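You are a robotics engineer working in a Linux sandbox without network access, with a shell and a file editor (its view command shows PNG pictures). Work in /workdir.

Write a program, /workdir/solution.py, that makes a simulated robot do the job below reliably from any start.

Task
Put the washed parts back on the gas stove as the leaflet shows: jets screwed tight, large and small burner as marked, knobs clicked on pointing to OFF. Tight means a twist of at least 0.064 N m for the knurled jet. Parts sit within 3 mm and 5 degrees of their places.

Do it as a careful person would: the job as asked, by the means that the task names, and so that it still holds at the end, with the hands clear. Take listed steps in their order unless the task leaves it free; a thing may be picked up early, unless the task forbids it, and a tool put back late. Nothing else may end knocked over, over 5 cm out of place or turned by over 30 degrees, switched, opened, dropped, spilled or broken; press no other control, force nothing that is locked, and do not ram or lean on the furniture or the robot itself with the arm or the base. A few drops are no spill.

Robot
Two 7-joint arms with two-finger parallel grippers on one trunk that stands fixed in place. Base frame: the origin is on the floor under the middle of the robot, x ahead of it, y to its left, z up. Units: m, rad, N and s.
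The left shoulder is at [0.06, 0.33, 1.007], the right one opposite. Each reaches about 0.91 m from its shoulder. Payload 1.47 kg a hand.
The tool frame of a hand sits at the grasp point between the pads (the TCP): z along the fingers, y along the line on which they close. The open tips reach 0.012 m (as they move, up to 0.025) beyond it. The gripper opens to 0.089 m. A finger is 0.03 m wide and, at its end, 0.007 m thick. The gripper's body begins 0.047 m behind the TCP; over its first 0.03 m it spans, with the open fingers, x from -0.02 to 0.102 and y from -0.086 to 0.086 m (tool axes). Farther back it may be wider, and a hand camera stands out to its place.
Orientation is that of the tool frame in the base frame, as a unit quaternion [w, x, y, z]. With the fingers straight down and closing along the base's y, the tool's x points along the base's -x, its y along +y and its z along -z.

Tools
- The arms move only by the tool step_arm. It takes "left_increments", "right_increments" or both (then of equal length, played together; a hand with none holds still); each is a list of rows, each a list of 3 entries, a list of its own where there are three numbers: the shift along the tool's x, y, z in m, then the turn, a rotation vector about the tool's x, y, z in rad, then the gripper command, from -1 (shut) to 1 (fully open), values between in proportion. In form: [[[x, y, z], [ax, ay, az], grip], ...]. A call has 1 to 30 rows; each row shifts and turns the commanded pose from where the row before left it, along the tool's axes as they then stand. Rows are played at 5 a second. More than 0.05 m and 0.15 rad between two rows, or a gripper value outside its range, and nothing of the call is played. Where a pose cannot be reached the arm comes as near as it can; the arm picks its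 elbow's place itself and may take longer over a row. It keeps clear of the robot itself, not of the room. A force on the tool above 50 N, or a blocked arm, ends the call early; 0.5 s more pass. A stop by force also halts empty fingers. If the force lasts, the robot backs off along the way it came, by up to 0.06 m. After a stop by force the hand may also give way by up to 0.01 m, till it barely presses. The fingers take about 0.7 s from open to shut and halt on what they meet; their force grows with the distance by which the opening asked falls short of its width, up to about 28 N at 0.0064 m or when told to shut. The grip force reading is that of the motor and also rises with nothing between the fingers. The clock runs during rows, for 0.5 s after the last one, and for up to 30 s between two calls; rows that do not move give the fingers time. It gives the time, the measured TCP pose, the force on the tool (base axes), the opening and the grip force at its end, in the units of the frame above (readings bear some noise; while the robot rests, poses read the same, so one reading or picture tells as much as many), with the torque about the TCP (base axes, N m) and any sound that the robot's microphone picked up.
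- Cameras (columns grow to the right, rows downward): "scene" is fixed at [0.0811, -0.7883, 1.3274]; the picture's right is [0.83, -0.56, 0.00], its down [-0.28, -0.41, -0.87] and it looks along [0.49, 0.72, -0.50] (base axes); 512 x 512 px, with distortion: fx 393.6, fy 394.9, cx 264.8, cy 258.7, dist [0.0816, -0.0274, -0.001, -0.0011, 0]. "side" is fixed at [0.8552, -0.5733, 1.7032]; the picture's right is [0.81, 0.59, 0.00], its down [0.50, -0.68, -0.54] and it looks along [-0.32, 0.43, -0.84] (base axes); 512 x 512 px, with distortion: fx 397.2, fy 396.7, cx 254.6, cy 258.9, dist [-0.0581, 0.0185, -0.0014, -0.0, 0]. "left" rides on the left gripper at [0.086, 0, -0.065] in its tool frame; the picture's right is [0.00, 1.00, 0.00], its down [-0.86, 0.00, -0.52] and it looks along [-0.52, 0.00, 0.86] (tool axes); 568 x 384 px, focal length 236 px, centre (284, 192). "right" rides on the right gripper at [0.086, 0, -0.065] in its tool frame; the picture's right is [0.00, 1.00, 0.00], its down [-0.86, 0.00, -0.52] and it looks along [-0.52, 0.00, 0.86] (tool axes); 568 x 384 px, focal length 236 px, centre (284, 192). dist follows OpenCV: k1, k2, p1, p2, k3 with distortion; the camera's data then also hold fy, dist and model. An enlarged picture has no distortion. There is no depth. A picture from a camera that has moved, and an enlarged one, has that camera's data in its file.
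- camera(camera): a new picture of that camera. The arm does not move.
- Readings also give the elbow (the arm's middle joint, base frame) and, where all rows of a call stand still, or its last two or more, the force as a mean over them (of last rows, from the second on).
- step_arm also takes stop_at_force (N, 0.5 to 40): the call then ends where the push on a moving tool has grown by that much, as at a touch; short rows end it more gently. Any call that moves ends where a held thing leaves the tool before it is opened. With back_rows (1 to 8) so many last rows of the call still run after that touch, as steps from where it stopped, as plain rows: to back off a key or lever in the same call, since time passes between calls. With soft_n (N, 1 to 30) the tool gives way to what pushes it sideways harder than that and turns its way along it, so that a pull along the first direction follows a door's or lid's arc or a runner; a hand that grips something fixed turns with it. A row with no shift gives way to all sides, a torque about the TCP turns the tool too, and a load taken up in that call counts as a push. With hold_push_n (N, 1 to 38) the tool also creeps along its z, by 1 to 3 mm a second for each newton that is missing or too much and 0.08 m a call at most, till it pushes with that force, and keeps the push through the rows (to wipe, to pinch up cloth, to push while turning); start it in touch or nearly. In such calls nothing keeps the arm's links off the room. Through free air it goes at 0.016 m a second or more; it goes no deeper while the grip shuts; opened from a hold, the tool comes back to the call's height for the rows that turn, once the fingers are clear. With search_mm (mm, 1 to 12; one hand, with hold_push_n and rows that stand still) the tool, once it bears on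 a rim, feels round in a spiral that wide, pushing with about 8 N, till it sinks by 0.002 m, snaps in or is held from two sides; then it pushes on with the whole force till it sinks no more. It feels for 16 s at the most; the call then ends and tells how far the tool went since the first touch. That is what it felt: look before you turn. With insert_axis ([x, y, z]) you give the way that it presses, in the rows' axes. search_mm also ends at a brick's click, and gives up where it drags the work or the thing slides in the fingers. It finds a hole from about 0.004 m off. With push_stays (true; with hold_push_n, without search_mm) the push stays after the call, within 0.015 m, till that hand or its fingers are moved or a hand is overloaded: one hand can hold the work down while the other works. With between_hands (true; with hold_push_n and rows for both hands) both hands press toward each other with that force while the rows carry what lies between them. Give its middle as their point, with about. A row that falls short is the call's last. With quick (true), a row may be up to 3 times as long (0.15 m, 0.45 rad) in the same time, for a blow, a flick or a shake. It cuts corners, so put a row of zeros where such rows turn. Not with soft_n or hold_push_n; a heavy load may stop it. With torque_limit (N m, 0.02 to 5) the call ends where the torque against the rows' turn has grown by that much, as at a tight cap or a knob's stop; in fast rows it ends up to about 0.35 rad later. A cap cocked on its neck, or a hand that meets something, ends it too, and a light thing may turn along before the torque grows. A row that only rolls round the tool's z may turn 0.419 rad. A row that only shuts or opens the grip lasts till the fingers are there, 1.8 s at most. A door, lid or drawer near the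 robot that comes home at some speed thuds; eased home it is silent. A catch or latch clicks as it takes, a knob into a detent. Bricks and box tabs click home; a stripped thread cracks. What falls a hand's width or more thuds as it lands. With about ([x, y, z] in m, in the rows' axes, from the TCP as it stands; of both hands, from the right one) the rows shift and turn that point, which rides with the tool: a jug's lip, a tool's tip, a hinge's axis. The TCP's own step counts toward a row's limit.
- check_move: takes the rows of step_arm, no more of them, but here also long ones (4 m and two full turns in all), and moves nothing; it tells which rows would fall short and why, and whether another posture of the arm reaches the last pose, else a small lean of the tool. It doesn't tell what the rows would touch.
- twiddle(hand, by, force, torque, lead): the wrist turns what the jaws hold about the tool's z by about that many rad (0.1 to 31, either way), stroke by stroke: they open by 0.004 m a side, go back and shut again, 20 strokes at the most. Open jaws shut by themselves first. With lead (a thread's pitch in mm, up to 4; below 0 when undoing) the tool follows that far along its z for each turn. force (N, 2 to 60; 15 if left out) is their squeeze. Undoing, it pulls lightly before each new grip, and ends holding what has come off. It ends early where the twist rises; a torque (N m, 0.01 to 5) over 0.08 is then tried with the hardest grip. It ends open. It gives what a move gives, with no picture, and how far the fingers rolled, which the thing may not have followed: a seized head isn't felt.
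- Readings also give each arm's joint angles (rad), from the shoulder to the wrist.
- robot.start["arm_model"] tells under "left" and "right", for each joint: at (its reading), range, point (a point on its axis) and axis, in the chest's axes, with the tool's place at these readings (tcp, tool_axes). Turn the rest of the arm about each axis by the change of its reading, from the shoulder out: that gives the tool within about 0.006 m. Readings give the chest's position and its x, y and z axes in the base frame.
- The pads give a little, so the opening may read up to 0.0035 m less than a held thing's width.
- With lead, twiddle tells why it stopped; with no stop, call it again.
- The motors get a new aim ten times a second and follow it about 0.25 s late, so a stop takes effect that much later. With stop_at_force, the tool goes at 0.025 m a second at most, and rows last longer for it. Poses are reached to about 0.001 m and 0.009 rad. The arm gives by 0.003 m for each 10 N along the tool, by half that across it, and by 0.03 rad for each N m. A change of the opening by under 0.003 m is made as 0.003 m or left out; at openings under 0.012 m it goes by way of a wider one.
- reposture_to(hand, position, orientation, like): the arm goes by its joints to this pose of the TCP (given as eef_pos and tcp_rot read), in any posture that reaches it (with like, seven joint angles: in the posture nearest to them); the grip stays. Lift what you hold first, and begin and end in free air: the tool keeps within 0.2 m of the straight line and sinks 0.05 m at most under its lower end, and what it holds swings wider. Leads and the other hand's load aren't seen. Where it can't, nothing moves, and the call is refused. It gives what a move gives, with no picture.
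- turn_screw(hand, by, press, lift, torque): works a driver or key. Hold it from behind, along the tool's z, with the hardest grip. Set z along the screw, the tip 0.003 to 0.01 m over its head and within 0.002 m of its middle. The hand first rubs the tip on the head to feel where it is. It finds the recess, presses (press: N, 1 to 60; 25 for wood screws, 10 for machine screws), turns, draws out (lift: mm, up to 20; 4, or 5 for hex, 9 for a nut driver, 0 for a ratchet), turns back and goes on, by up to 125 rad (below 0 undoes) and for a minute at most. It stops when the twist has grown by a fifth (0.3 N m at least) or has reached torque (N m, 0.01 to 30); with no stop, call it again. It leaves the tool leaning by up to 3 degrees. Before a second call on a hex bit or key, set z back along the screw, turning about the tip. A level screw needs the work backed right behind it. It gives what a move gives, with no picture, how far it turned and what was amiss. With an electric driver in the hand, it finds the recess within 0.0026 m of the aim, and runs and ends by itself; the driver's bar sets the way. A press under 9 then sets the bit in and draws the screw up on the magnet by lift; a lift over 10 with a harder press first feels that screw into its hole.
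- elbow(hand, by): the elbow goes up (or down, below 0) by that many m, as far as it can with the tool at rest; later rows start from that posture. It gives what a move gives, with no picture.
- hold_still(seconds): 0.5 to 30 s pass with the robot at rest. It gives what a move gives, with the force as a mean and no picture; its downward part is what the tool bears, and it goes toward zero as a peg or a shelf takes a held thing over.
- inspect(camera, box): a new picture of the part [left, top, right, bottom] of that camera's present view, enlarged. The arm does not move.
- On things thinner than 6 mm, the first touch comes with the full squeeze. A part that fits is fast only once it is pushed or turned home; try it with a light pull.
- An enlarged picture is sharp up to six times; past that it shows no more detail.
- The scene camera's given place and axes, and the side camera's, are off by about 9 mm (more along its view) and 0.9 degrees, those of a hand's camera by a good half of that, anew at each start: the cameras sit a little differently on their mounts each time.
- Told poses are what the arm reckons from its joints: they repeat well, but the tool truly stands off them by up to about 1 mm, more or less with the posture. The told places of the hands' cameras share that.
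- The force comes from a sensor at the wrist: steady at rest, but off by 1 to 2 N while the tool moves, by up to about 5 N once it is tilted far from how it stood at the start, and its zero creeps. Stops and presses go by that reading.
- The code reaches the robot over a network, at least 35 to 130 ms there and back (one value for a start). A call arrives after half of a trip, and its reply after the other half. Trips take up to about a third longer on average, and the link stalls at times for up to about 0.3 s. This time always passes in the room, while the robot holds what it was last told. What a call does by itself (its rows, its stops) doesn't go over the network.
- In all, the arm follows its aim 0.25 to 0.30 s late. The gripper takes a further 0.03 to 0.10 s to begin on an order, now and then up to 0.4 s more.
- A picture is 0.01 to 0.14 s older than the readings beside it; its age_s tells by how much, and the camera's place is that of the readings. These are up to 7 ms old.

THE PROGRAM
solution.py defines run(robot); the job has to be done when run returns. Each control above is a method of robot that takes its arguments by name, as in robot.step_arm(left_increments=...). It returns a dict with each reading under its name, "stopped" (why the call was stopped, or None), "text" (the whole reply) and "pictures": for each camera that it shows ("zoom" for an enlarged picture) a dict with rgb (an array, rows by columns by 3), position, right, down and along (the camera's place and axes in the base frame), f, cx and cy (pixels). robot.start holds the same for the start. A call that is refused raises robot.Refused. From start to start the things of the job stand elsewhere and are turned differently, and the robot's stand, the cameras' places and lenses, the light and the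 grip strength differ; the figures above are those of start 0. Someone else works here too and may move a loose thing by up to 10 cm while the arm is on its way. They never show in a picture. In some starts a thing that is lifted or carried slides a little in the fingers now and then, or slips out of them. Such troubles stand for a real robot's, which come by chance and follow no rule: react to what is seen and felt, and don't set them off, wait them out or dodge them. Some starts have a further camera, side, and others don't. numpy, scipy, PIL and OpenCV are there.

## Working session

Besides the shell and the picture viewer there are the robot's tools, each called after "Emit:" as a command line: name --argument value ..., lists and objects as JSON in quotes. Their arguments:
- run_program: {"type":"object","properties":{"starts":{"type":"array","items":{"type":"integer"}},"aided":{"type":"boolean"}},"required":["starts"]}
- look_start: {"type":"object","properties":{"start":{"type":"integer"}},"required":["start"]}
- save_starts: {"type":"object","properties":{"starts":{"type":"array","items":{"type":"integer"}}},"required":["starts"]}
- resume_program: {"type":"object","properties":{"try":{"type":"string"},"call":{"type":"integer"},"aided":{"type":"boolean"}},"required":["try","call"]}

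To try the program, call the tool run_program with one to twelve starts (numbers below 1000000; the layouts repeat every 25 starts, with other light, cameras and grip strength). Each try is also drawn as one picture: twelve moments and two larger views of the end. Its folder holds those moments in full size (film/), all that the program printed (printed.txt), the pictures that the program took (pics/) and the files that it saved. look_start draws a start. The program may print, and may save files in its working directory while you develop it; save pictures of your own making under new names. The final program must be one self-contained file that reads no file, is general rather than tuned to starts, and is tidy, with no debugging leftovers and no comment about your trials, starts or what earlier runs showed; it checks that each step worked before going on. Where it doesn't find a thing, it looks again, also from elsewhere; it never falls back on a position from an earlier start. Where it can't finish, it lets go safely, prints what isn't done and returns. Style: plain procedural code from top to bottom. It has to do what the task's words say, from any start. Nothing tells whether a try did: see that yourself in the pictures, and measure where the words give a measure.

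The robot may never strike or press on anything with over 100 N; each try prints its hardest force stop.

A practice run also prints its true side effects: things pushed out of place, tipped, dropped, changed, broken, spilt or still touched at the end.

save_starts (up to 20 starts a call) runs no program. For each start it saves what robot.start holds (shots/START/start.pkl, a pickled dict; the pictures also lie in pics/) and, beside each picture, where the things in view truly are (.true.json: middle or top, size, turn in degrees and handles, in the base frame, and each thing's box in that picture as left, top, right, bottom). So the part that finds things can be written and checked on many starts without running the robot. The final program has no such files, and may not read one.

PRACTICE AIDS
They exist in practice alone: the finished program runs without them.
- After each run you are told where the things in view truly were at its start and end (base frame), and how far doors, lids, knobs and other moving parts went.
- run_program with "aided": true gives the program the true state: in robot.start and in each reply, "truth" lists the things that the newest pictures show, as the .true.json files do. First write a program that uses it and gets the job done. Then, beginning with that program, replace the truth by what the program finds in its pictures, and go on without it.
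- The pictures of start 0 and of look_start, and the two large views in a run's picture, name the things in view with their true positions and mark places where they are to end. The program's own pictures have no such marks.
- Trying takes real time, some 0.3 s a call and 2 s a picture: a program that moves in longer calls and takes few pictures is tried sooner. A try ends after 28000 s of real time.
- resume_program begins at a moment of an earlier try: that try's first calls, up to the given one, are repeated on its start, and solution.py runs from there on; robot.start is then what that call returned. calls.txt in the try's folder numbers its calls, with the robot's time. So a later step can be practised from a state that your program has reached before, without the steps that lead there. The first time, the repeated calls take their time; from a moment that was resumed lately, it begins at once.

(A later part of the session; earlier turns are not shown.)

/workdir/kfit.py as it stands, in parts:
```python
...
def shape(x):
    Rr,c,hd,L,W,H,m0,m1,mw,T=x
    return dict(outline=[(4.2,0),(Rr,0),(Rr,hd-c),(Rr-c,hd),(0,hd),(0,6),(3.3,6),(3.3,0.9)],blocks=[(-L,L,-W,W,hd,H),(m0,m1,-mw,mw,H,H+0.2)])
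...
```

```bash
cd /workdir && sed -n 1000,1330p solution.py
```

```text
    stove = scene["stove"]
    heights = np.full((600, 900), TABLE, np.float32)
    for x0, x1, y0, y1, top in SLABS:
        (i0, j0), (i1, j1) = cells(np.array([[x0, y0], [x1, y1]]))
        heights[i0:i1 + 1, j0:j1 + 1] = top
    (i0, j0), (_, j1) = cells(np.array([[LEAFLET[0], -LEAFLET[1]], LEAFLET]))
    heights[i0:, j0:j1] = np.minimum(TABLE + 1.8 * CELL * np.arange(len(heights) - i0), 0.3)[:, None]
    things = [fixture(scene, "post", place) for place in POSTS] + [fixture(scene, "stem", place) for place in STEMS]
    for part in things + [part for part in scene["parts"] if not any(part is other for other in without)]:
        points = in_stove_frame(scene, placed(part, MODELS[part["kind"]]["cloud"]))
        np.maximum.at(heights, tuple(cells(points).T), points[:, 2].astype(np.float32))
    size = 2 * int(round(margin / CELL)) + 1
    return dict(stove=stove, heights=cv2.dilate(heights, cv2.getStructuringElement(cv2.MORPH_ELLIPSE, (size, size))))


def cells(points):
    return np.clip(np.rint(points[..., :2] / CELL) + [400, 450], 0, [599, 899]).astype(int)


def clearance(ground, cloud, pos, rot):
    """How far the lowest-lying of the points that ride with the tool is above the things under it."""
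    points = in_stove_frame(ground, pos + cloud @ rot.T)
    return (points[:, 2] - ground["heights"][tuple(cells(points).T)]).min()


@functools.lru_cache(maxsize=None)
def hand_cloud(*openings):
    """Points on the gripper (tool frame) with its jaws at these openings."""
    points = [lattice((-0.02, -0.055, -0.047), (0.102, 0.055, -0.047), 0.01),
              lattice((0.102, -0.055, -0.077), (0.102, 0.055, -0.047), 0.015),
              lattice((-0.04, -0.045, -0.3), (-0.04, 0.045, -0.077), 0.012)]
    for opening, side in itertools.product(openings, (-1, 1)):
        for back in np.r_[0, 4, 8:70:6] * MM:
            thick = np.interp(back, [0, 0.004, 0.008, 0.03, 0.05, 0.06], [0.007, 0.008, 0.015, 0.018, 0.032, 0.047])
            z = tip_reach(opening) - back
            points.append(lattice((-0.015, side * opening / 2, z), (0.015, side * (opening / 2 + thick), z), 0.0075))
    return np.vstack(points)


@functools.lru_cache(maxsize=None)
def grasps(kind, makeshift=False):
    """The ways to hold a part, each with its cost, the TCP's pose in the part's frame and the jaws' width."""
    found = []
    for grip in MAKESHIFT_GRIPS.get(family(kind), []) if makeshift else [GRIPS[family(kind)]]:
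        band = np.linspace(*grip["band"], 21)[:, None] * UP
        centre = band.mean(axis=0)
        width = grip.get("width", 2 * MODELS[kind]["radius"] / MM) * MM
        for tilt, across, depth in itertools.product(grip["tilts"], (0, -5, 5, -9, 9), (1.8, 3, 4.3, 7)):
            rot = tool_rot(0, tilt)
            # The middle of the band lies `across` from the pads' middle line and `depth` from their tips.
            tip = centre - rot[:, 0] * across + rot[:, 2] * depth
            on_pad = (band - tip) @ rot
            cover = np.clip(np.minimum(14 - abs(on_pad[:, 0]), -on_pad[:, 2]) / 3, 0, 1).mean()
            if cover < 0.45 or (abs(tilt) < 60 and tip[2] - grip.get("span", 15) * abs(rot[2, 0]) < grip["lowest"]):
                continue
            cost = 3 * (1 - cover) + (across / 14) ** 2 + depth / 60 + abs(rot[2, 0] * rot[2, 2]) / 2 + makeshift
            for (x, y), angles in itertools.product(grip.get("off", [(0, 0)]), grip.get("turns", [(0, 0)])):
                spin = Rotation.from_euler("xz", angles, degrees=True).as_matrix()
                pos = centre * MM + spin @ ((tip - centre + [x, -y, 0]) * MM - rot[:, 2] * tip_reach(width))
                found.append(dict(cost=cost, pos=pos, rot=spin @ rot, width=width, makeshift=makeshift))
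    return found


def surroundings(scene, without):
    """Height maps for roomy to tight grasps, each with the jaws' gap to the part and its extra cost."""
    return [(height_map(scene, margin * MM, without), gap * MM, extra)
            for margin, gap, extra in ((6, 8, 0), (4, 5, 1), (2, 3, 3))]


def best_pose(hand, part, grasp, around, slack=0, steady=0):
    """The easiest clear tool pose for a grasp of the part, of all that the part's symmetry allows.

    slack (mm) eases the demands on room and reach, steady is the cost of turning the hand away from how it stands."""
    copies = dict(knob=1, support=4).get(part["kind"], 24)
    rots = part["rot"]
    if copies == 24 and 10 < lean(rots) < 170:
        slope = np.cross(UP, rots[:, 2]) @ rots
        rots = rots @ turn(UP * np.arctan2(slope[1], slope[0]))
    rots = rots @ turn(np.outer(np.arange(copies) * 2 * np.pi / copies, UP))
    poss, rots = part["pos"] + rots @ grasp["pos"], rots @ grasp["rot"]
    usable = (rots[:, 2, 2] < 0.02) & (abs(rots[:, 2, 1]) < 0.7) & (rots[:, 2, 0] > -0.75)
    poss, rots = poss[usable], rots[usable]
    best = dict(cost=np.inf)
    if usable.any() and not (grasp["makeshift"] and "on" in part):
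        costs = strain(hand, np.array([poss, poss + UP * (0.02 + part.get("entry", 0))]), rots, slack).max(axis=0)
        costs += 4 * rots[:, 2, 1] ** 2 + steady * (3 - (rots * hand["rot"]).sum(axis=(1, 2)))
        width = grasp["width"]
        for (ground, gap, extra), k in itertools.product(around, np.argsort(costs)):
            if costs[k] + extra < best["cost"]:
                cloud = hand_cloud(width, min(width + 2 * gap, FULL_OPENING))
                lack = 0.9 - clearance(ground, cloud, poss[k], rots[k]) / MM
                cost = costs[k] + extra + 2 * max(lack, 0)
                if lack < slack and cost < best["cost"]:
                    best = dict(cost=cost, hand=hand, pos=poss[k], rot=rots[k], gap=gap)
    return best


def stopovers(scene, part):
    """Free places on the stove's top at which the part could be set down and taken anew."""
    ground = height_map(scene, 0.008, [part])
    yaws = range(0, 360, 45) if toppled(part) else (0, 90, -90) if part["kind"] == "knob" else [0]
    rots = [turn(UP * yaw) for yaw in np.radians(yaws)]
    if part["kind"] == "jet" and lean(part["rot"]) > 45:
        rots += [turn(UP * yaw) @ turn([0, np.pi / 2, 0]) for yaw in np.radians([90, -90])]
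    for rot, (x, y) in itertools.product(rots, STOPOVERS):
        stop = resting(part["kind"], placed(scene["stove"], (x, y, 0)), scene["stove"]["rot"] @ rot)
        fits = MODELS[part["kind"]]["radius"] < min(x - SLABS[-1][0], SLABS[-1][3] - abs(y)) - 0.01
        if fits and clearance(ground, MODELS[part["kind"]]["cloud"], stop["pos"], stop["rot"]) > -MM:
            yield stop


def tipped(stop):
    """A pose on the rim of a burner base's foot, from which it drops upright onto the stopover."""
    rim, spin = placed(stop, (0, -BASE_FOOT, 0)), turn(stop["rot"][:, 0] * np.radians(BASE_RIGHTING))
    return dict(stop, pos=rim + spin @ (stop["pos"] - rim), rot=spin @ stop["rot"], ends=stop)


def plan_for(scene, part, seat):
    """The first move on the best route of a part to its seat: how to take it, and where to put it."""
    def station(pose, around):
        holds = [best_pose(hand, pose, grasp, around) for grasp, hand in ways]
        return dict(pose=pose, holds=holds, costs=np.array([hold["cost"] for hold in holds]))

    def doubt(grasp, hand):
        failed = [plan["grasp"]["rot"] for plan in scene["failed"] if plan["hand"] is hand]
        alike = sum(np.allclose(grasp["rot"], rot) for rot in failed)
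        return 0.2 * (hand is not scene["busy"]) + 0.7 * len(failed) ** 2 + alike

    def cost_of(route):
        return sum((firmness + a["costs"] + b["costs"]).min() + 1 for a, b in zip(route, route[1:]))

    around, around_seat = surroundings(scene, [part]), surroundings(scene, [part, seat["on"]])
    ways = []
    for makeshift in (False, True):
        ways += itertools.product(grasps(part["kind"], makeshift), scene["hands"])
        firmness = np.array([grasp["cost"] + doubt(grasp, hand) for grasp, hand in ways])
        route = [station(part, around), station(seat, around_seat)]
        if cost_of(route) > 3.5 and toppled(part):
            stops = [station(tipped(stop), around) for stop in stopovers(scene, part)]
            route = min([route] + [[route[0], stop] for stop in stops], key=cost_of)
        elif cost_of(route) > 3.5:
            stops = [station(stop, around) for stop in stopovers(scene, part)]
            detours = [detour for n in range(4) for detour in itertools.permutations(stops, n)]
            route = min(([route[0], *detour, route[1]] for detour in detours), key=cost_of)
        if route[0]["costs"].min() < 2.5 and cost_of(route) < 12:
            break
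    if cost_of(route) == np.inf:
        raise Trouble("no way was found to take hold of the %s" % part["kind"])
    k = np.argmin(firmness + route[0]["costs"] + route[1]["costs"])
    plan = dict(route[0]["holds"][k], grasp=ways[k][0], target=route[1]["pose"])
    scene["latest"] = [plan]
    return plan


def seat_for(scene, kind, fixed):
    """Where a part belongs at a post or stem, with the piece that it goes on."""
    name, height, entry = SEATS[family(kind)]
    on = [part for part in scene["parts"] + [fixed]
          if family(part["kind"]) == name and part.get("seated", True) and apart(part["pos"], fixed["pos"]) < 0.01]
    if not on:
        raise Trouble("the %s that the %s goes on is not in place" % (name, kind))
    rot = fixed["rot"] @ turn(UP * np.pi / 4 * (kind == "support"))
    pos = np.r_[on[0]["pos"][:2], fixed["pos"][2] + height * MM]
    return dict(kind=kind, pos=pos, rot=rot, on=on[0], entry=entry * MM)


# ---------------------------------------------------------------- handling parts

def carried(hand):
    """The held part, in the base frame."""
    part = hand["holds"]
    return dict(kind=part["kind"], pos=hand["at"] + hand["axes"] @ part["pos"], rot=hand["axes"] @ part["rot"])


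def forget(scene, part):
    scene["parts"] = [other for other in scene["parts"] if other is not part]


def aloft(scene, hand, poses, floor):
    """The poses, raised to a level at which the hand and its load pass over the floor and all that stands higher."""
    ground = height_map(scene, 0.012)
    ground["heights"] = np.maximum(ground["heights"], floor)
    cloud = hand_cloud(round(hand["opening"], 3), round((hand["grip"] + 1) * FULL_OPENING / 2, 3))
    if hand["holds"]:
        cloud = np.vstack([cloud, placed(hand["holds"], MODELS[hand["holds"]["kind"]]["cloud"])])
    level = min(pos[2] for pos, _ in poses)
    while True:
        raised = [(within_reach(hand, np.r_[pos[:2], max(pos[2], level)], rot), rot) for pos, rot in poses]
        lack = HEADROOM - min(clearance(ground, cloud, *pose) for pose in raised)
        if lack < MM or level > scene["stove"]["pos"][2] + 0.16:
            return raised
        level += min(lack, 0.02)


def way_across(scene, hand, pos, rot):
    """Poses that lead to above a pose, clear of the things under them and with the wrist well bent."""
    far = apart(pos, hand["pos"]) > 0.02 or np.abs(rot - hand["rot"]).max() > 0.3
    ways = []
    for way in ways_to(hand, pos, rot):
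        ways.append(aloft(scene, hand, way, MAT + MODELS["support"]["height"] if far else TABLE))
        if not far or least_bend(hand, ways[-1]) > min(18, least_bend(hand, [ways[-1][0], ways[-1][-1]]) - 2):
            return ways[-1]
    return max(ways, key=lambda way: least_bend(hand, way))


def travel(scene, hand, pos, rot):
    """Go up, across and down toward a pose, but stay clear above all that is known to be there."""
    for retry in (False, True):
        unwind(hand, 0 if retry else 0.3 if apart(pos, hand["pos"]) > 0.1 else 1.0)
        across = way_across(scene, hand, pos, rot)
        end = aloft(scene, hand, [(pos, rot)], TABLE)[0][0]
        try:
            follow(hand, line(hand, np.r_[hand["pos"][:2], across[0][0][2]], step=0.012), across)
            if hand["pos"][2] > end[2] + MM:
                if not feel(hand, end, 6, 5 * MM):
                    raise Trouble("the %s hand met something on its way down" % hand["name"])
                follow(hand, [(hand["pos"], hand["rot"])])
            return
        except Trouble:
            if retry or hand["reply"]["stopped"]:
                raise


def descend(hand, goal, force):
    """Set the TCP plumb over a goal and feel down to it. Returns by how much it stays above."""
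    goal_told = goal + hand["pos"] - hand["at"]
    if apart(goal, hand["at"]) > 0.3 * MM:
        move(hand, np.r_[goal_told[:2], hand["pos"][2]], step=0.005)
        goal_told = goal + hand["pos"] - hand["at"]
    if hand["at"][2] - goal[2] < 0.012 or feel(hand, goal_told + UP * 0.006, force, 3 * MM):
        feel(hand, goal_told, force, MM)
    return hand["at"][2] - goal[2]


def let_go(scene, hand, gap=0.005):
    """Open shut jaws by the gap on each side, draw them straight up clear of everything, and open them wide."""
    hand["holds"] = None
    if hand["grip"] == -1:
        set_jaws(hand, min(hand["opening"] + 2 * gap, FULL_OPENING))
    play(hand, line(hand, hand["pos"] + UP * 0.015, step=0.005))
    travel(scene, hand, hand["pos"], hand["rot"])
    hand["grip"] = 1.0
    travel(scene, hand, hand["pos"], hand["rot"])


def picture_of(hand, part):
    return photograph(hand, middle(part), MODELS[part["kind"]]["radius"] + 0.016)


def hidden(scene, part, eye):
    """Whether the stove hides much of a part from the eye."""
    return behind_stove(scene["stove"], placed(part, MODELS[part["kind"]]["points"]), eye).mean() > 0.25


def visit(scene, hand, part, rot):
    """Picture a part from where it lies ahead of the open fingers, turned as near to rot as reach and sight allow."""
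    sight = np.array([-0.26, 0.0, 0.97]) * (0.14 + MODELS[part["kind"]]["radius"])

    def cost(other):
        awkward = strain(hand, middle(part) - other @ (CAMERA_AT + sight), other) > 2.5
        return np.linalg.norm(other - rot) + 4 * awkward + 8 * hidden(scene, part, middle(part) - other @ sight)

    others = [tool_rot(heading_of(rot) + spin, tilt) for spin in range(-90, 91, 30) for tilt in (0, 15, 30, 40)]
    best = min([rot] + others, key=cost)
    travel(scene, hand, middle(part) - best @ (CAMERA_AT + sight), best)
    return picture_of(hand, part)


def locate(part, views):
    """A part's exact pose from close views; where the views allow it, it stands or lies level."""
    free = refit(part, views, 0.005, [3 * MM] * 3 + [0.1] * 3)
    axis = free["rot"][:, 2]
    spin = swing(axis, unit(axis * (UP if abs(axis[2]) > 0.7 else 1 - UP)))
    level = dict(free, pos=middle(free) + spin @ (free["pos"] - middle(free)), rot=spin @ free["rot"])
    level = fit([level], views, 0.8 * MM, [3 * MM] * 3 + [0, 0, 0.1])
    return level if level["score"] > 0.75 * free["score"] else free


def measure_hold(hand):
    """Find how the part lies in the fingers; it may have swung or slid there."""
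    part = carried(hand)
    kind, axes, makeshift = part["kind"], hand["axes"], hand["holds"]["taken"]["grasp"]["makeshift"]
    if hand["opening"] < hand["holds"]["width"] / 2:
        raise Trouble("the %s slipped out of the fingers" % kind)
    view = picture_of(hand, part)
    pinch = hand["at"] + axes[:, 2] * (tip_reach(hand["opening"]) - 3 * MM)
    swung = [dict(part, pos=pinch + spin @ (part["pos"] - pinch), rot=spin @ part["rot"])
             for spin in turn(np.outer([0, 0.08, -0.08, 0.17, -0.17], axes[:, 0 if kind == "dish" else 1]))]
    slid = [[guess] + sightings(guess, view, 0.012, 2, level=False) for guess in swung]
    if kind == "dish":
        found = fit(sum(slid, []), [view], 0.8 * MM, [3 * MM] * 3 + [0.1, 0.1, 0], axes)
    else:
        shifts = [3 * MM, 1.5 * MM, MM]
        free = fit(sum(slid, []), [view], 0.8 * MM, shifts + [0.005, 0.1, 0.2 if makeshift else 0.005], axes)
        found = fit(slid[0], [view], 0.8 * MM, shifts + [0.003] * 3, axes)
        found = found if found["score"] > 0.93 * free["score"] else free
    if found["score"] < LIKELY[family(kind)]:
        raise Trouble("the %s does not lie in the fingers as it should" % kind)
    hand["holds"].update(pos=(found["pos"] - hand["at"]) @ axes, rot=axes.T @ found["rot"])
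    if kind == "jet" and not makeshift:
        hand["centre"] = middle(hand["holds"])[1]


def approach(scene, part, seat):
    """Bring a hand over a part and find its exact pose. Returns the plan for taking it."""
    kind = part["kind"]
    plan = plan_for(scene, part, seat)
    take_turn(scene, plan["hand"])
    views = [visit(scene, plan["hand"], part, plan["rot"])]
    spot = np.r_[middle(part)[:2], lowest(part)]
    found = identify(kind, views[0], spot, 0.015, attitudes(kind, True) + [part["rot"]])
    if found["score"] > (LIKELY if apart(middle(found), middle(part)) < 0.006 else SURE)[family(kind)]:
        part.update(grounded(scene, locate(found, views), views[0]))
        plan = plan_for(scene, part, seat)
        hand = plan["hand"]
        if hand is not scene["busy"]:
            take_turn(scene, hand)
            views = [visit(scene, hand, part, plan["rot"])]
        travel(scene, hand, plan["pos"], plan["rot"])
        if hidden(scene, part, hand["at"] + hand["axes"] @ CAMERA_AT):
            views.append(visit(scene, hand, part, tool_rot(heading_of(plan["rot"]), 40)))
        else:
            views.append(picture_of(hand, part))
        found = refit(part, views[1:], 0.005, [2 * MM] * 3 + [0.05] * 3)
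        if found["score"] > LIKELY[family(kind)]:
            if locate(found, views)["score"] < 0.65 * found["score"]:
                views = views[-1:]
            part.update(grounded(scene, locate(found, views), views[0]))
            pose = best_pose(hand, part, plan["grasp"], surroundings(scene, [part]), slack=2, steady=5)
            return dict(plan, **pose) if pose["cost"] < np.inf else plan_for(scene, part, seat)
    forget(scene, part)
```

```bash
cd /workdir && sed -n 1330,1645p solution.py
```

```text
    forget(scene, part)
    raise Trouble("the %s is not where it was" % kind)


def take(scene, part, plan):
    """Pick a part up as planned, and find how it lies in the fingers."""
    kind, hand, grasp = part["kind"], plan["hand"], plan["grasp"]
    width = grasp["width"]
    take_turn(scene, hand)
    hand["grip"] = grip_for(width + 2 * plan["gap"])
    travel(scene, hand, plan["pos"], plan["rot"])
    if descend(hand, plan["pos"], 4) > 1.5 * MM:
        raise Trouble("the fingers met something on their way to the %s" % kind)
    set_jaws(hand, 0)
    if not max(-4 * MM, -width / 2) < hand["opening"] - width < 3.5 * MM:
        set_jaws(hand, width + 2 * plan["gap"])
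        raise Trouble("the fingers did not close on the %s" % kind)
    pos = (plan["pos"] - hand["at"]) @ hand["axes"] * [1, 0, 1] - grasp["pos"] @ grasp["rot"]
    hand["holds"] = dict(kind=kind, pos=pos, rot=grasp["rot"].T, width=width, origin=part, taken=plan)
    forget(scene, part)
    lift = max(0.02 + MODELS[kind]["radius"] / 3 + part.get("entry", 0), scene["stove"]["pos"][2] - lowest(part))
    if not feel(hand, hand["pos"] + UP * lift, 8, 5 * MM) and hand["reply"]["stopped"]:
        reason = stop_reason(hand)
        let_go(scene, hand, plan["gap"])
        raise Trouble("the %s did not come up with the hand (%s)" % (kind, reason))
    follow(hand, [(hand["pos"], hand["rot"])])
    measure_hold(hand)


def pose_over(scene, hand, target, steady):
    """The tool pose at which the held part lies at the target."""
    part = hand["holds"]
    grasp = dict(pos=-part["pos"] @ part["rot"], rot=part["rot"].T, width=part["width"], makeshift=False)
    pose = best_pose(hand, target, grasp, surroundings(scene, [target.get("on")]), slack=3, steady=steady)
    if pose["cost"] == np.inf:
        raise Trouble("the %s cannot be brought to its place as it is held" % target["kind"])
    return pose


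def sight_seat(scene, hand, seat):
    """Correct the seat by a picture of the piece that the held part goes on."""
    kind, mate = seat["kind"], seat["on"]
    pose = pose_over(scene, hand, seat, 0)
    ahead = unit(np.cross(UP, pose["rot"][:, 1]))
    back = LOOK_BACK.get(kind, max(MODELS[kind]["radius"] + MODELS[mate["kind"]]["radius"] + 0.01, 0.045))
    beside = pose["rot"][:, 1] * ((seat["pos"] - pose["pos"]) @ pose["rot"][:, 1])
    travel(scene, hand, pose["pos"] + UP * seat["entry"] + beside - ahead * back, pose["rot"])
    found = refit(mate, [picture_of(hand, mate)], 0.006, [3 * MM] * 2 + [0] * 4)
    if found["score"] < 0.25:
        forget(scene, mate)
        raise Trouble("the %s that the %s goes on is not seen in its place" % (mate["kind"], kind))
    mate["pos"] = found["pos"]
    seat["pos"] = np.r_[found["pos"][:2], seat["pos"][2]]


def press_on(hand, goal):
    """Feel the held knob onto its stem and push till it snaps on. Returns whether it withstands a light pull."""
    idle = hand["force"]
    play(hand, [(hand["pos"], hand["rot"])] * 2, hold_push_n=8, search_mm=3)
    resync(hand)
    if hand["at"][2] - goal[2] > SEATS["knob"][2] * MM / 2:
        return False
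    for _ in range(25):
        push = hand["force"] - idle
        if "heard: snap" in hand["reply"]["text"] or push[2] > 36:
            break
        follow(hand, [(hand["pos"] + np.r_[0.2 * push[:2], -2] * MM, hand["rot"])], free=False)
    rest = hand["at"]
    follow(hand, line(hand, rest + UP * 3.5 * MM, step=0.003), free=False)
    fast = idle[2] - hand["force"][2] > 1.5
    if fast:
        follow(hand, line(hand, rest), free=False)
    return fast


def lower(scene, hand, target):
    """Bring the held part plumb over the target and down onto it. Returns the jaws' room there, or None if it jams."""
    for _ in range(3):
        pose = pose_over(scene, hand, target, 5)
        travel(scene, hand, pose["pos"], pose["rot"])
        measure_hold(hand)
        if carried(hand)["rot"][:, 2] @ target["rot"][:, 2] > np.cos(np.radians(1.2)):
            break
    goal = hand["at"] + target["pos"] - carried(hand)["pos"]
    if target["kind"] == "knob" and "on" in target:
        descend(hand, goal + UP * (target["entry"] + 2 * MM), 5)
        down = press_on(hand, goal)
    else:
        down = descend(hand, goal - UP * 3 * MM, 5) < (5.2 if "on" in target else 9) * MM
    return pose["gap"] if down else None


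def put(scene, hand, target):
    """Set the held part down at a seat or stopover. Returns the part as it should now lie."""
    for nudge in NUDGES:
        if "on" in target:
            sight_seat(scene, hand, target)
        gap = lower(scene, hand, dict(target, pos=target["pos"] + np.r_[nudge, 0] * MM))
        if gap:
            end = target.get("ends", target)
            part = dict(kind=end["kind"], pos=end["pos"], rot=end["rot"], seated=False)
            scene["parts"].append(part)
            let_go(scene, hand, gap)
            return part
        move(hand, hand["pos"] + UP * (0.008 + target.get("entry", 0)), step=0.005)
    raise Trouble("the %s does not go down into its place" % target["kind"])


def sits_in(part, seat):
    offset = part["pos"] - seat["pos"]
    yaw = np.degrees(np.arctan2(*(seat["rot"].T @ part["rot"])[1::-1, 0]))
    copies = dict(knob=1, support=4).get(part["kind"], 360)
    rim = MODELS[part["kind"]]["radius"] * np.sin(np.radians(min(lean(part["rot"]), 90)))
    level = lean(part["rot"]) < 4.5 or rim + np.clip(offset[2], -2 * MM, 0) < 1.6 * MM
    return (level and np.linalg.norm(offset[:2]) < 4 * MM and -6 * MM < offset[2] < 2.3 * MM
            and abs(wrapped(yaw * copies)) < 4.5 * copies)


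def check_seat(scene, hand, part, seat):
    """Look from where the hand is and from farther off whether the part sits in its seat, or else where it lies."""
    kind = part["kind"]
    views = [picture_of(hand, seat), visit(scene, hand, seat, hand["rot"])]
    found = locate(part, views)
    if merit(found, views[1]) < LIKELY[family(kind)] or not sits_in(found, seat):
        found = locate(identify(kind, views[1], seat["pos"], 0.02, attitudes(kind, True)), views)
    if kind == "knob":
        found = with_pointer(found, views[1])
    part.update(found, seated=sits_in(found, seat), entry=seat["entry"])
    if merit(found, views[1]) < (LIKELY if part["seated"] else SURE)[family(kind)]:
        forget(scene, part)


def go_and_check(scene, part, seat):
    hand = scene["hands"][int(in_stove_frame(scene, seat["pos"])[1] < 0)]
    take_turn(scene, hand)
    rot = tool_rot(outward(hand, seat["pos"]), 0)
    travel(scene, hand, aimed(middle(seat), rot, 0.14), rot)
    check_seat(scene, hand, part, seat)


def stroke(hand, jet, grasp, half):
    """Tool positions and rotations that turn a jet in from `half` degrees before to as many past the arm's heading."""
    spins = np.linspace(half, -half, int(half / 4) + 1)
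    rots = turn(np.outer(np.radians(outward(hand, jet["pos"]) + spins), UP))
    sink = np.outer(spins - half, UP) * JET_PITCH / 360
    return jet["pos"] + rots @ (grasp["pos"] - grasp["rot"][:, 1] * hand["centre"]) + sink, rots @ grasp["rot"]


def tighten(scene, jet):
    """Screw a jet home, stroke by stroke, until it keeps stalling the turn and the fingers slip round it."""
    def cost(way):
        hand, grasp, half = way
        awkward = strain(hand, *stroke(hand, jet, grasp, half)).max()
        return grasp["cost"] + 60 / half + awkward + 2 * (hand is not scene["busy"])

    upright = [grasp for grasp in grasps("jet") if grasp["rot"][2, 2] < -0.8]
    hand, grasp, half = min(itertools.product(scene["hands"], upright, (60, 45, 30)), key=cost)
    if hand is not scene["busy"]:
        take_turn(scene, hand)
        views = [visit(scene, hand, jet, tool_rot(outward(hand, jet["pos"]), 10))]
        jet.update(refit(jet, views, 0.004, [2 * MM] * 2 + [0] * 4))
    poss, rots = stroke(hand, jet, grasp, half)
    poses = list(zip(poss, rots))
    wide = grasp["width"] + 0.012
    hand["grip"] = grip_for(wide)
    travel(scene, hand, *poses[0])
    if descend(hand, poss[0], 4) > 1.5 * MM:
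        raise Trouble("the fingers met something on their way to the jet")
    stalls = []
    while not jet.get("tight") and len(stalls) * 2 * half < 360 * (JET_TURNS + 2.5):
        resync(hand)
        if np.linalg.norm(hand["at"] - poss[0]) > 0.7 * MM:
            follow(hand, poses[:1], free=False)
        set_jaws(hand, 0)
        if hand["opening"] < grasp["width"] - 4 * MM:
            break
        play(hand, poses[1:], torque_limit=TIGHT)
        reached = np.argmax((rots * hand["axes"]).sum(axis=(1, 2)))
        stalls.append(reached < len(poses) / 2)
        if reached < len(poses) - 1:
            follow(hand, poses[reached:], free=False)
        set_jaws(hand, wide)
        follow(hand, poses[-2::-1], free=False)
        jet["tight"] = sum(stalls[180 * JET_TURNS // half:]) >= 2
    let_go(scene, hand)
    if not jet.get("tight"):
        forget(scene, jet)
        raise Trouble("the jet does not get tight")


# ---------------------------------------------------------------- the job

def seated_at(scene, kind, fixed):
    """The part of this kind that is known to sit at a post or stem, if any."""
    for part in scene["parts"]:
        if part["kind"] == kind and part["seated"] and apart(part["pos"], fixed["pos"]) < 0.01:
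            return part
    return None


def done(scene, kind, fixed):
    part = seated_at(scene, kind, fixed)
    return part is not None and part.get("tight", kind != "jet")


def choose(scene, seat):
    """The loose part to bring to a seat: one that is on the stove already, or else the nearest."""
    loose = [part for part in scene["parts"] if part["kind"] == seat["kind"] and not part["seated"]]
    if not loose:
        raise Trouble("the %s was not found" % seat["kind"])
    side = np.sign(in_stove_frame(scene, seat["pos"])[1])
    return min(loose, key=lambda part: (lowest(part) < scene["stove"]["pos"][2] - 0.02, -side * part["pos"][1]))


def advance(scene, kind, fixed):
    """Take the next step toward having a part of this kind in its place at a post or stem."""
    seat = seat_for(scene, kind, fixed)
    if missing(scene, kind):
        survey(scene, STOCK, FIRST_SEARCH)
    if missing(scene, kind) and not any(overlapping(seat, part) for part in scene["parts"] if part["kind"] == kind):
        scene["parts"].append(dict(kind=kind, pos=seat["pos"], rot=seat["rot"], seated=False))
        go_and_check(scene, scene["parts"][-1], seat)
    if not seated_at(scene, kind, fixed):
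        survey(scene, [kind], WIDE_SEARCH, near=scene["mishap"])
        part = choose(scene, seat)
        plan = approach(scene, part, seat)
        take(scene, part, plan)
        part = put(scene, plan["hand"], plan["target"])
        if plan["target"] is seat:
            check_seat(scene, plan["hand"], part, seat)
    if kind == "jet" and seated_at(scene, kind, fixed):
        tighten(scene, seated_at(scene, kind, fixed))


def recover(scene):
    """After trouble: put back what the hand still holds, get it clear, and forget what may have been moved."""
    hand = scene["busy"]
    resync(hand)
    play(hand, [(hand["pos"], hand["rot"])] * 4)
    part = hand["holds"]
    if scene["latest"]:
        scene["mishap"] = hand["at"]
    if part and hand["opening"] > part["width"] / 2:
        pose = part["taken"]
        travel(scene, hand, pose["pos"], pose["rot"])
        descend(hand, pose["pos"] - UP * 2 * MM, 4)
        scene["parts"].append(part["origin"])
    let_go(scene, hand)
    level = scene["stove"]["pos"][2] - 0.02
    scene["parts"] = [part for part in scene["parts"] if part["seated"] or lowest(part) > level]


def assemble(scene, jobs):
    """Work through the jobs in their order, taking up again any that has come undone."""
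    tries = [0] * len(jobs)
    while not all(done(scene, *job) for job in jobs):
        k = [done(scene, *job) for job in jobs].index(False)
        tries[k] += 1
        if tries[k] > MAX_TRIES:
            raise Trouble("the %s could not be put in its place" % jobs[k][0])
        scene["latest"] = []
        try:
            advance(scene, *jobs[k])
            scene["failed"] = []
        except (Trouble, scene["busy"]["robot"].Refused) as trouble:
            print("Trying again:", trouble)
            scene["failed"] += scene["latest"]
            recover(scene)


def review(scene, jobs):
    """Look once more at the parts that show on the finished stove. Returns whether all is done."""
    showing = [job for job in jobs if family(job[0]) in ("cap", "support", "knob")]
    for kind, fixed in sorted(showing, key=lambda job: -job[1]["pos"][1] * scene["busy"]["side"]):
        go_and_check(scene, seated_at(scene, kind, fixed), seat_for(scene, kind, fixed))
    return all(done(scene, *job) for job in jobs)


def withdraw(scene):
    """Set down whatever the hand still holds right where it is, and take the hand away."""
    hand = scene["busy"]
    if hand["holds"]:
        feel(hand, np.r_[hand["pos"][:2], scene["stove"]["pos"][2] + TABLE], 4, 3 * MM)
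    if hand["grip"] < 1:
        let_go(scene, hand)
    park(hand)


def run(robot):
    hands = [make_hand(robot, "left"), make_hand(robot, "right")]
    scene = dict(hands=hands, parts=[], busy=hands[1], failed=[], mishap=None)
    jobs = []
    try:
        park(hands[0])
        find_stove(scene, hands[1])
        align(scene)
        sizes = read_labels(scene, hands[0])
        for name, (size, post, stem) in itertools.product(SEATS, zip(sizes, POSTS, STEMS)):
            fixed = fixture(scene, "stem", stem) if name == "knob" else fixture(scene, "post", post)
            jobs.append((name if name in STOCK else size + " " + name, fixed))
        for _ in range(3):
            assemble(scene, jobs)
            if review(scene, jobs):
                break
    except (Trouble, robot.Refused) as trouble:
        print("Stopped:", trouble)
    try:
        withdraw(scene)
    except (Trouble, robot.Refused) as trouble:
        print("The hand could not be taken away:", trouble)
    undone = ["%s on the %s" % (kind, "left" if in_stove_frame(scene, fixed["pos"])[1] > 0 else "right")
              for kind, fixed in jobs if not done(scene, kind, fixed)]
    if undone or not jobs:
        print("Not done:", ", ".join(undone) or "everything")
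    else:
        print("All parts are back on the stove.")
```

```bash
cd /workdir && cat sheet.py; ls runs/035_start64/pics | grep png | sed -n '125,175p' | tr '\n' ' '; grep -n inspect runs/035_start64/calls.txt | awk '{n++; if ($1+0>=345 && $1+0<=400) print n, $0}'
```

```text
import glob,json,cv2,numpy as np,sys
run,a,b=sys.argv[1],int(sys.argv[2]),int(sys.argv[3])
fs=[f for f in sorted(glob.glob(f'runs/{run}/pics/*.png'),key=lambda f:int(f.split('/')[-1].split('_')[0])) if a<=int(f.split('/')[-1].split('_')[0])<=b]
ims=[cv2.putText(cv2.resize(cv2.imread(f),(240,162)),f.split('/')[-1].split('_')[0],(5,20),0,0.6,(0,0,255),2) for f in fs]
while len(ims)%8: ims.append(ims[0]*0)
cv2.imwrite(sys.argv[4],np.vstack([np.hstack(ims[k:k+8]) for k in range(0,len(ims),8)]))
1119_zoom.png 1120_zoom.png 1121_zoom.png 1122_zoom.png 1125_zoom.png 1126_zoom.png 1128_zoom.png 1129_zoom.png 112_zoom.png 1130_zoom.png 1132_zoom.png 1133_zoom.png 1134_zoom.png 1135_zoom.png 1138_zoom.png 1139_zoom.png 113_zoom.png 1141_zoom.png 1142_zoom.png 1143_zoom.png 1145_zoom.png 1147_zoom.png 1152_zoom.png 1153_zoom.png 1154_zoom.png 1156_zoom.png 1157_zoom.png 1158_zoom.png 1159_zoom.png 1164_zoom.png 1165_zoom.png 1166_zoom.png 1171_zoom.png 1173_zoom.png 1175_zoom.png 1176_zoom.png 1178_zoom.png 1180_zoom.png 1181_zoom.png 1183_zoom.png 1184_zoom.png 1185_zoom.png 1186_zoom.png 1188_zoom.png 1190_zoom.png 1192_zoom.png 1197_zoom.png 1199_zoom.png 119_zoom.png 1201_zoom.png 1202_zoom.png 98 345:345 637.7 s inspect
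99 347:347 640.5 s inspect
100 354:354 653.5 s inspect
101 356:356 656.2 s inspect
102 358:358 661.2 s inspect
103 362:362 668.6 s inspect
104 370:370 683.3 s inspect
105 381:381 702.5 s inspect
106 382:382 703.5 s inspect
107 383:383 704.1 s inspect
108 384:384 704.5 s inspect
109 385:385 705.1 s inspect
110 386:386 705.7 s inspect
111 387:387 706.2 s inspect
112 388:388 707.2 s inspect
113 390:390 709.8 s inspect
114 391:391 710.7 s inspect
115 392:392 712.3 s inspect
116 393:393 712.9 s inspect
117 394:394 713.8 s inspect
118 396:396 716.6 s inspect
119 397:397 717.6 s inspect
120 398:398 718.2 s inspect
121 399:399 719.2 s inspect
122 400:400 719.9 s inspect
```

```bash
cd /workdir && python sheet.py 035_start64 350 420 pics/x64a.png && python - <<'E'
import cv2, numpy as np
a=cv2.imread('runs/035_start64/film/04_416s.png'); b=cv2.imread('runs/035_start64/film/11_2769s.png')
print(a.shape)
h,w=a.shape[:2]
c=lambda im: cv2.resize(im[int(h*.62):int(h*.92),int(w*.66):int(w*.99)],None,fx=4,fy=4,interpolation=cv2.INTER_CUBIC)
cv2.imwrite('pics/x64b.png',np.hstack([c(a),c(b)]))
E
```

```text
(400, 640, 3)
```

View /workdir/pics/x64a.png

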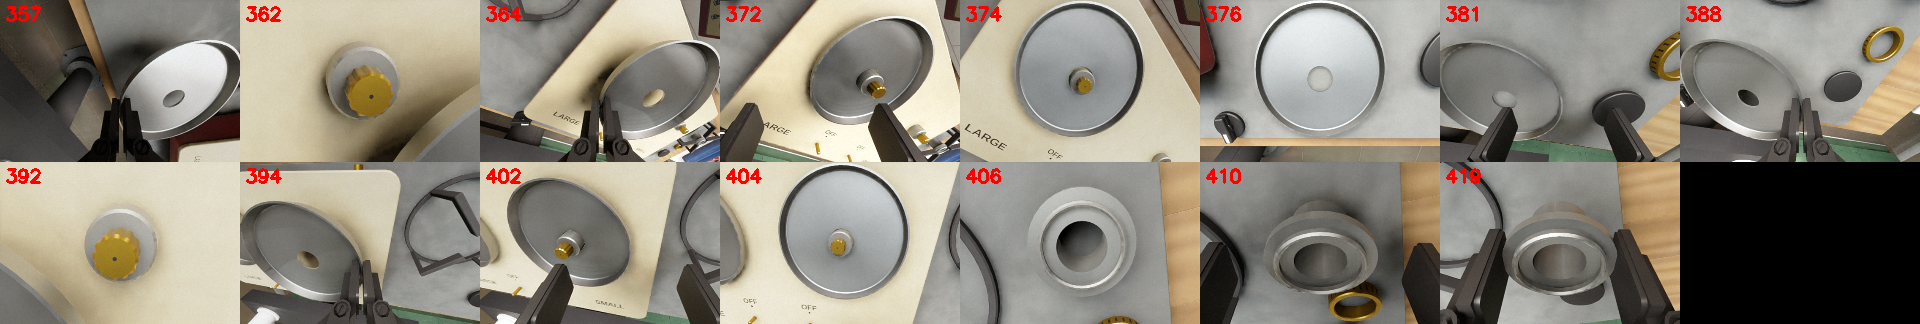

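View /workdir/pics/x64b.png

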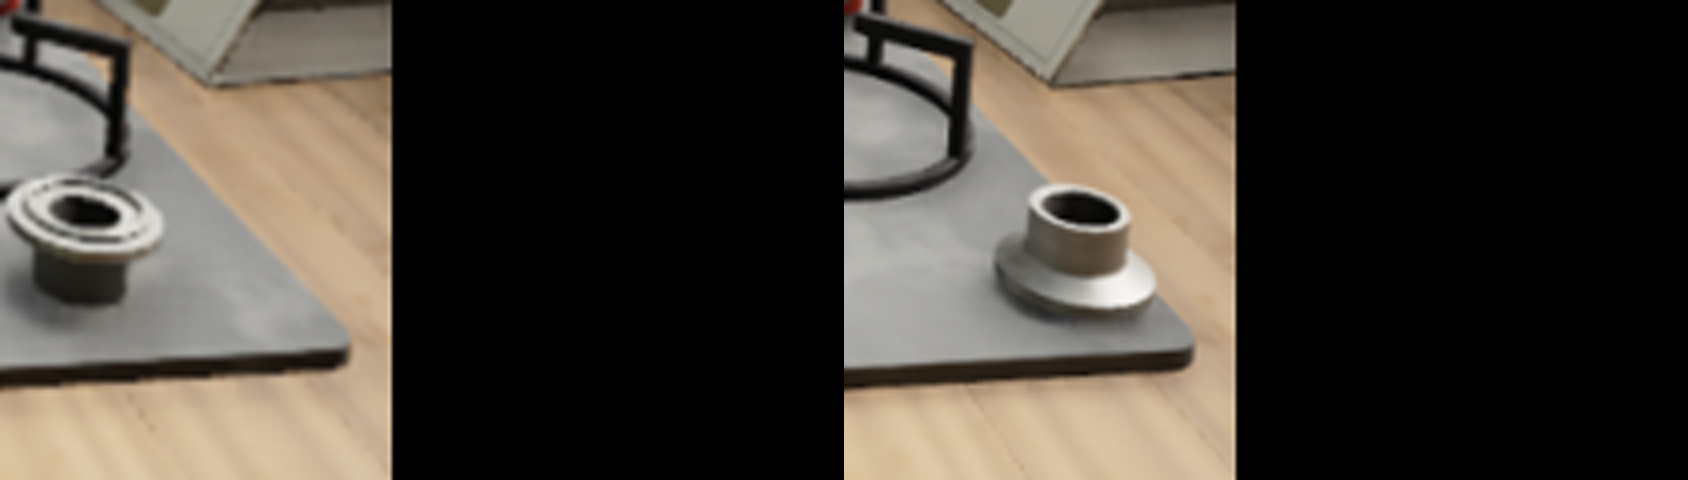

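```bash
cd /workdir && ls *.py *.sh && cat t11.py && cat dry3.py && cat sub.py mk.sh final.py && nproc
```

```text
ba.py
ba2.py
body.py
cases.py
col.py
dbg.py
det.py
drop.py
dry.py
dry2.py
dry3.py
dv.py
dv2.py
exp.py
exp2.py
exp3.py
final.py
idn.py
kfit.py
knobtest.py
kp.py
lg.sh
lib0.py
mk.sh
mont.py
off.py
p1_head.py
p2_vision.py
p3_motion.py
p4_find.py
p5_scene.py
p6_plan.py
p7_handle.py
ptest.py
ql.sh
rh.py
sheet.py
sol_021.py
sol_030.py
sol_034.py
sol_035.py
solution.py
st.py
st2.py
sub.py
t1.py
t10.py
t11.py
t12.py
t2.py
t3.py
t4.py
t5.py
t6.py
t7.py
t8.py
t9.py
tr.py
v0.py
va.py
vb.py
from off import *
import time,sys
if len(sys.argv)>2: exec(open(sys.argv[2]).read())
R=pickle.load(open('cases.pkl','rb'));ims=[]
for s,kind,c,wide,close in R:
    if family(kind)!=sys.argv[1]: continue
    run='032_start%d'%s;leans=WIDE_SEARCH['leans'][family(kind)];c=np.array(c);out=[]
    for n,f in wide[:4]:
        if f<400: continue
        v=lv(run,n);t=time.time()
        if v['eye'][2]>1.09: continue
        sp=likely_spots(kind,v,np.r_[v['eye'][:2]+[0.07,0],0.75],attitudes(kind,False,leans),12)
        d=[apart(p,c) for p in sp];out.append('w%d:%s/%d'%(n,'#%d %.0fmm'%(np.argmin(d),min(d)*1e3) if d else '-',len(d)))
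    for n,f in close[:4]:
        v=lv(run,n);t=time.time()
        p=identify(kind,v,np.r_[c[:2]+[0.004,-0.003],0.75],0.018,attitudes(kind,True,leans))
        out.append('c%d: l%.0f e%.0f s%.2f'%(n,lean(p['rot']),np.linalg.norm(middle(p)-c)*1e3,p['score']));ims.append(overlay(v,[p],1))
    print(s,kind,' | '.join(out),'%.1fs'%(time.time()-t),flush=True)
sheet(ims[::2][:12],4,0.55,'pics/m_%s.png'%sys.argv[1])
# planning for one part displaced by 5..10 cm
import dry,sys
from dry import *
def trial(seed,only):
    rng=np.random.default_rng(seed)
    scene=make_scene(seed%25,rng,0);dry.SC=scene;LOG.clear()
    for h in scene['hands']:
        h.update(pos=np.array([0.42,0.45*h['side'],1.06]),rot=tool_rot(0,0));CUR['kind']='jet';play(h,[(h['pos'],h['rot'])])
    jobs=[(name if name in STOCK else size+' '+name,fixture(scene,*(('stem',stem) if name=='knob' else ('post',post)))) for name,(size,post,stem) in itertools.product(SEATS,zip(('large','small'),POSTS,STEMS))]
    pick=rng.choice([i for i,j in enumerate(jobs) if not only or family(j[0]) in only])
    for k,fx in jobs[:pick]:
        seat=seat_for(scene,k,fx);q=choose(scene,seat);q.update(pos=seat['pos'],rot=seat['rot'],seated=True,tight=True)
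    k,fx=jobs[pick];seat=seat_for(scene,k,fx);p=choose(scene,seat);r=MODELS[k]['radius'];o=scene['stove']['pos']
    g=height_map(scene,0.003,[p])
    for t in range(300):
        a=rng.uniform(0,6.283);xy=(middle(p)-o)[:2]+rng.uniform(0.0,0.05)*np.array([np.cos(a),np.sin(a)])
        rot=turn(UP*rng.uniform(0,6.283));z=0.75
        if r>0.05:
            L=np.radians(rng.uniform(25,40));sg=np.sign(xy[1]);rot=turn([-sg*L,0,0])@rot
            q=resting(k,np.r_[xy+o[:2],z],rot);pts=in_stove_frame(scene,placed(q,MODELS[k]['cloud']))
            low=pts[pts[:,2]<0];xy[1]-=sg*((sg*low[:,1]).min()-0.19)
            q=resting(k,np.r_[xy+o[:2],z],rot);break
        rot=rot@turn([np.radians({'large base':66,'small base':81,'knob':131}[k]),0,0])
        ins=min(xy[0]+0.244,0.106-xy[0],0.485-abs(xy[1]))
        if ins<-r: z=0.74
        elif ins<0.01: continue
        q=resting(k,np.r_[xy+o[:2],z],rot)
        pts=in_stove_frame(scene,placed(q,MODELS[k]['cloud']));H=g['heights'][tuple(cells(pts).T)]
        if (H[H>MAT+1e-4].size==0): break
    else: return
    p.update(q);CUR.update(kind=k,n=0,cost=0)
    others=[x for x in scene['parts'] if x is not p and x['kind']==k and not x['seated']]
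    desc='%s at %s lean %.0f axis %.0f yaw %.0f stove %s'%(k,in_stove_frame(scene,middle(p)),lean(p['rot']),np.degrees(np.arctan2(p['rot'][1,2],p['rot'][0,2])),np.degrees(np.arctan2(p['rot'][1,0],p['rot'][0,0])),o[:2])
    ch=dry.choose;dry.choose=lambda sc,seat:[x for x in sc['parts'] if x['kind']==k and not x['seated'] and not any(x is y for y in others)][0]
    t0=time.time()
    try:
        for i in range(6):
            if done(scene,k,fx): break
            advance(scene,k,fx)
        else: raise Trouble('loops')
        print(seed,'ok',k,CUR['n'],round(CUR['cost'],1),'%.0fs'%(time.time()-t0),desc if CUR['cost']>12 else '',list(dict.fromkeys(LOG))[:1] or '',flush=True)
    except Trouble as e: print(seed,'FAIL',desc,e,flush=True)
    dry.choose=ch
for seed in (eval(sys.argv[1]) if sys.argv[2]=="l" else range(int(sys.argv[1]),int(sys.argv[2]))): trial(seed,sys.argv[3].split(',') if len(sys.argv)>3 else None)
def sub(f,a,b,n=1):
    s=open(f).read()
    assert s.count(a)>=1,(f,a)
    assert n==0 or s.count(a)==n,(f,a,s.count(a))
    open(f,'w').write(s.replace(a,b))
def func(f,name,new):
    import re
    s=open(f).read()
    m=re.search(r'^def %s\(.*?(?=^\S|\Z)'%name,s.replace('\ndef %s('%name,'\ndef %s('%name),re.S|re.M)
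    i=m.start();j=re.compile(r'\n\n\n(?=\S)|\n*\Z').search(s,i).start()
    open(f,'w').write(s[:i]+new.strip('\n')+s[j:])
#!/bin/bash
# usage: mk.sh [extra.py]  (dev build)
cd /workdir && cat p1_head.py p2_vision.py p3_motion.py p4_find.py p5_scene.py p6_plan.py $(ls p7_*.py 2>/dev/null) dbg.py "$@" > solution.py && python -c "import ast;ast.parse(open('solution.py').read())"
import ast,re,builtins
src=''.join(open(f).read() for f in 'p1_head.py p2_vision.py p3_motion.py p4_find.py p5_scene.py p6_plan.py p7_handle.py'.split())
src='\n'.join(l for l in src.split('\n') if not l.strip().startswith('trace('))
src=src.replace(' end_rot=route[1]["holds"][k]["rot"],','')
tree=ast.parse(src)
open('solution.py','w').write(src)
loads={n.id for n in ast.walk(tree) if isinstance(n,ast.Name) and isinstance(n.ctx,ast.Load)}
top=set()
for n in tree.body:
    if isinstance(n,(ast.FunctionDef,ast.ClassDef)):
        assert n.name not in top,n.name
        top.add(n.name)
    elif isinstance(n,ast.Assign): top|={m.id for t in n.targets for m in ast.walk(t) if isinstance(m,ast.Name)}
    elif isinstance(n,(ast.Import,ast.ImportFrom)): top|={a.asname or a.name for a in n.names}
print('unused top:',top-loads)
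for f in tree.body:
    if isinstance(f,ast.FunctionDef):
        st={n.id for n in ast.walk(f) if isinstance(n,ast.Name) and isinstance(n.ctx,ast.Store)}|{a.arg for a in ast.walk(f) if isinstance(a,ast.arg)}|{g.name for g in ast.walk(f) if isinstance(g,ast.FunctionDef) and g is not f}|{h.name for h in ast.walk(f) if isinstance(h,ast.ExceptHandler) and h.name}
        ld={n.id for n in ast.walk(f) if isinstance(n,ast.Name) and isinstance(n.ctx,ast.Load)}
        if st-ld-{'_'}: print(f.name,'unused',st-ld-{'_'})
        if ld-st-top-set(dir(builtins)): print(f.name,'UNDEFINED',ld-st-top-set(dir(builtins)))
        if st&top: print(f.name,'shadows',st&top)
print(len(src.split('\n')),'lines; long:',[(i+1,len(l)) for i,l in enumerate(src.split('\n')) if len(l)>125])
print(re.findall(r'.*(?:trace|TODO|debug|open\().*',src))
2
```

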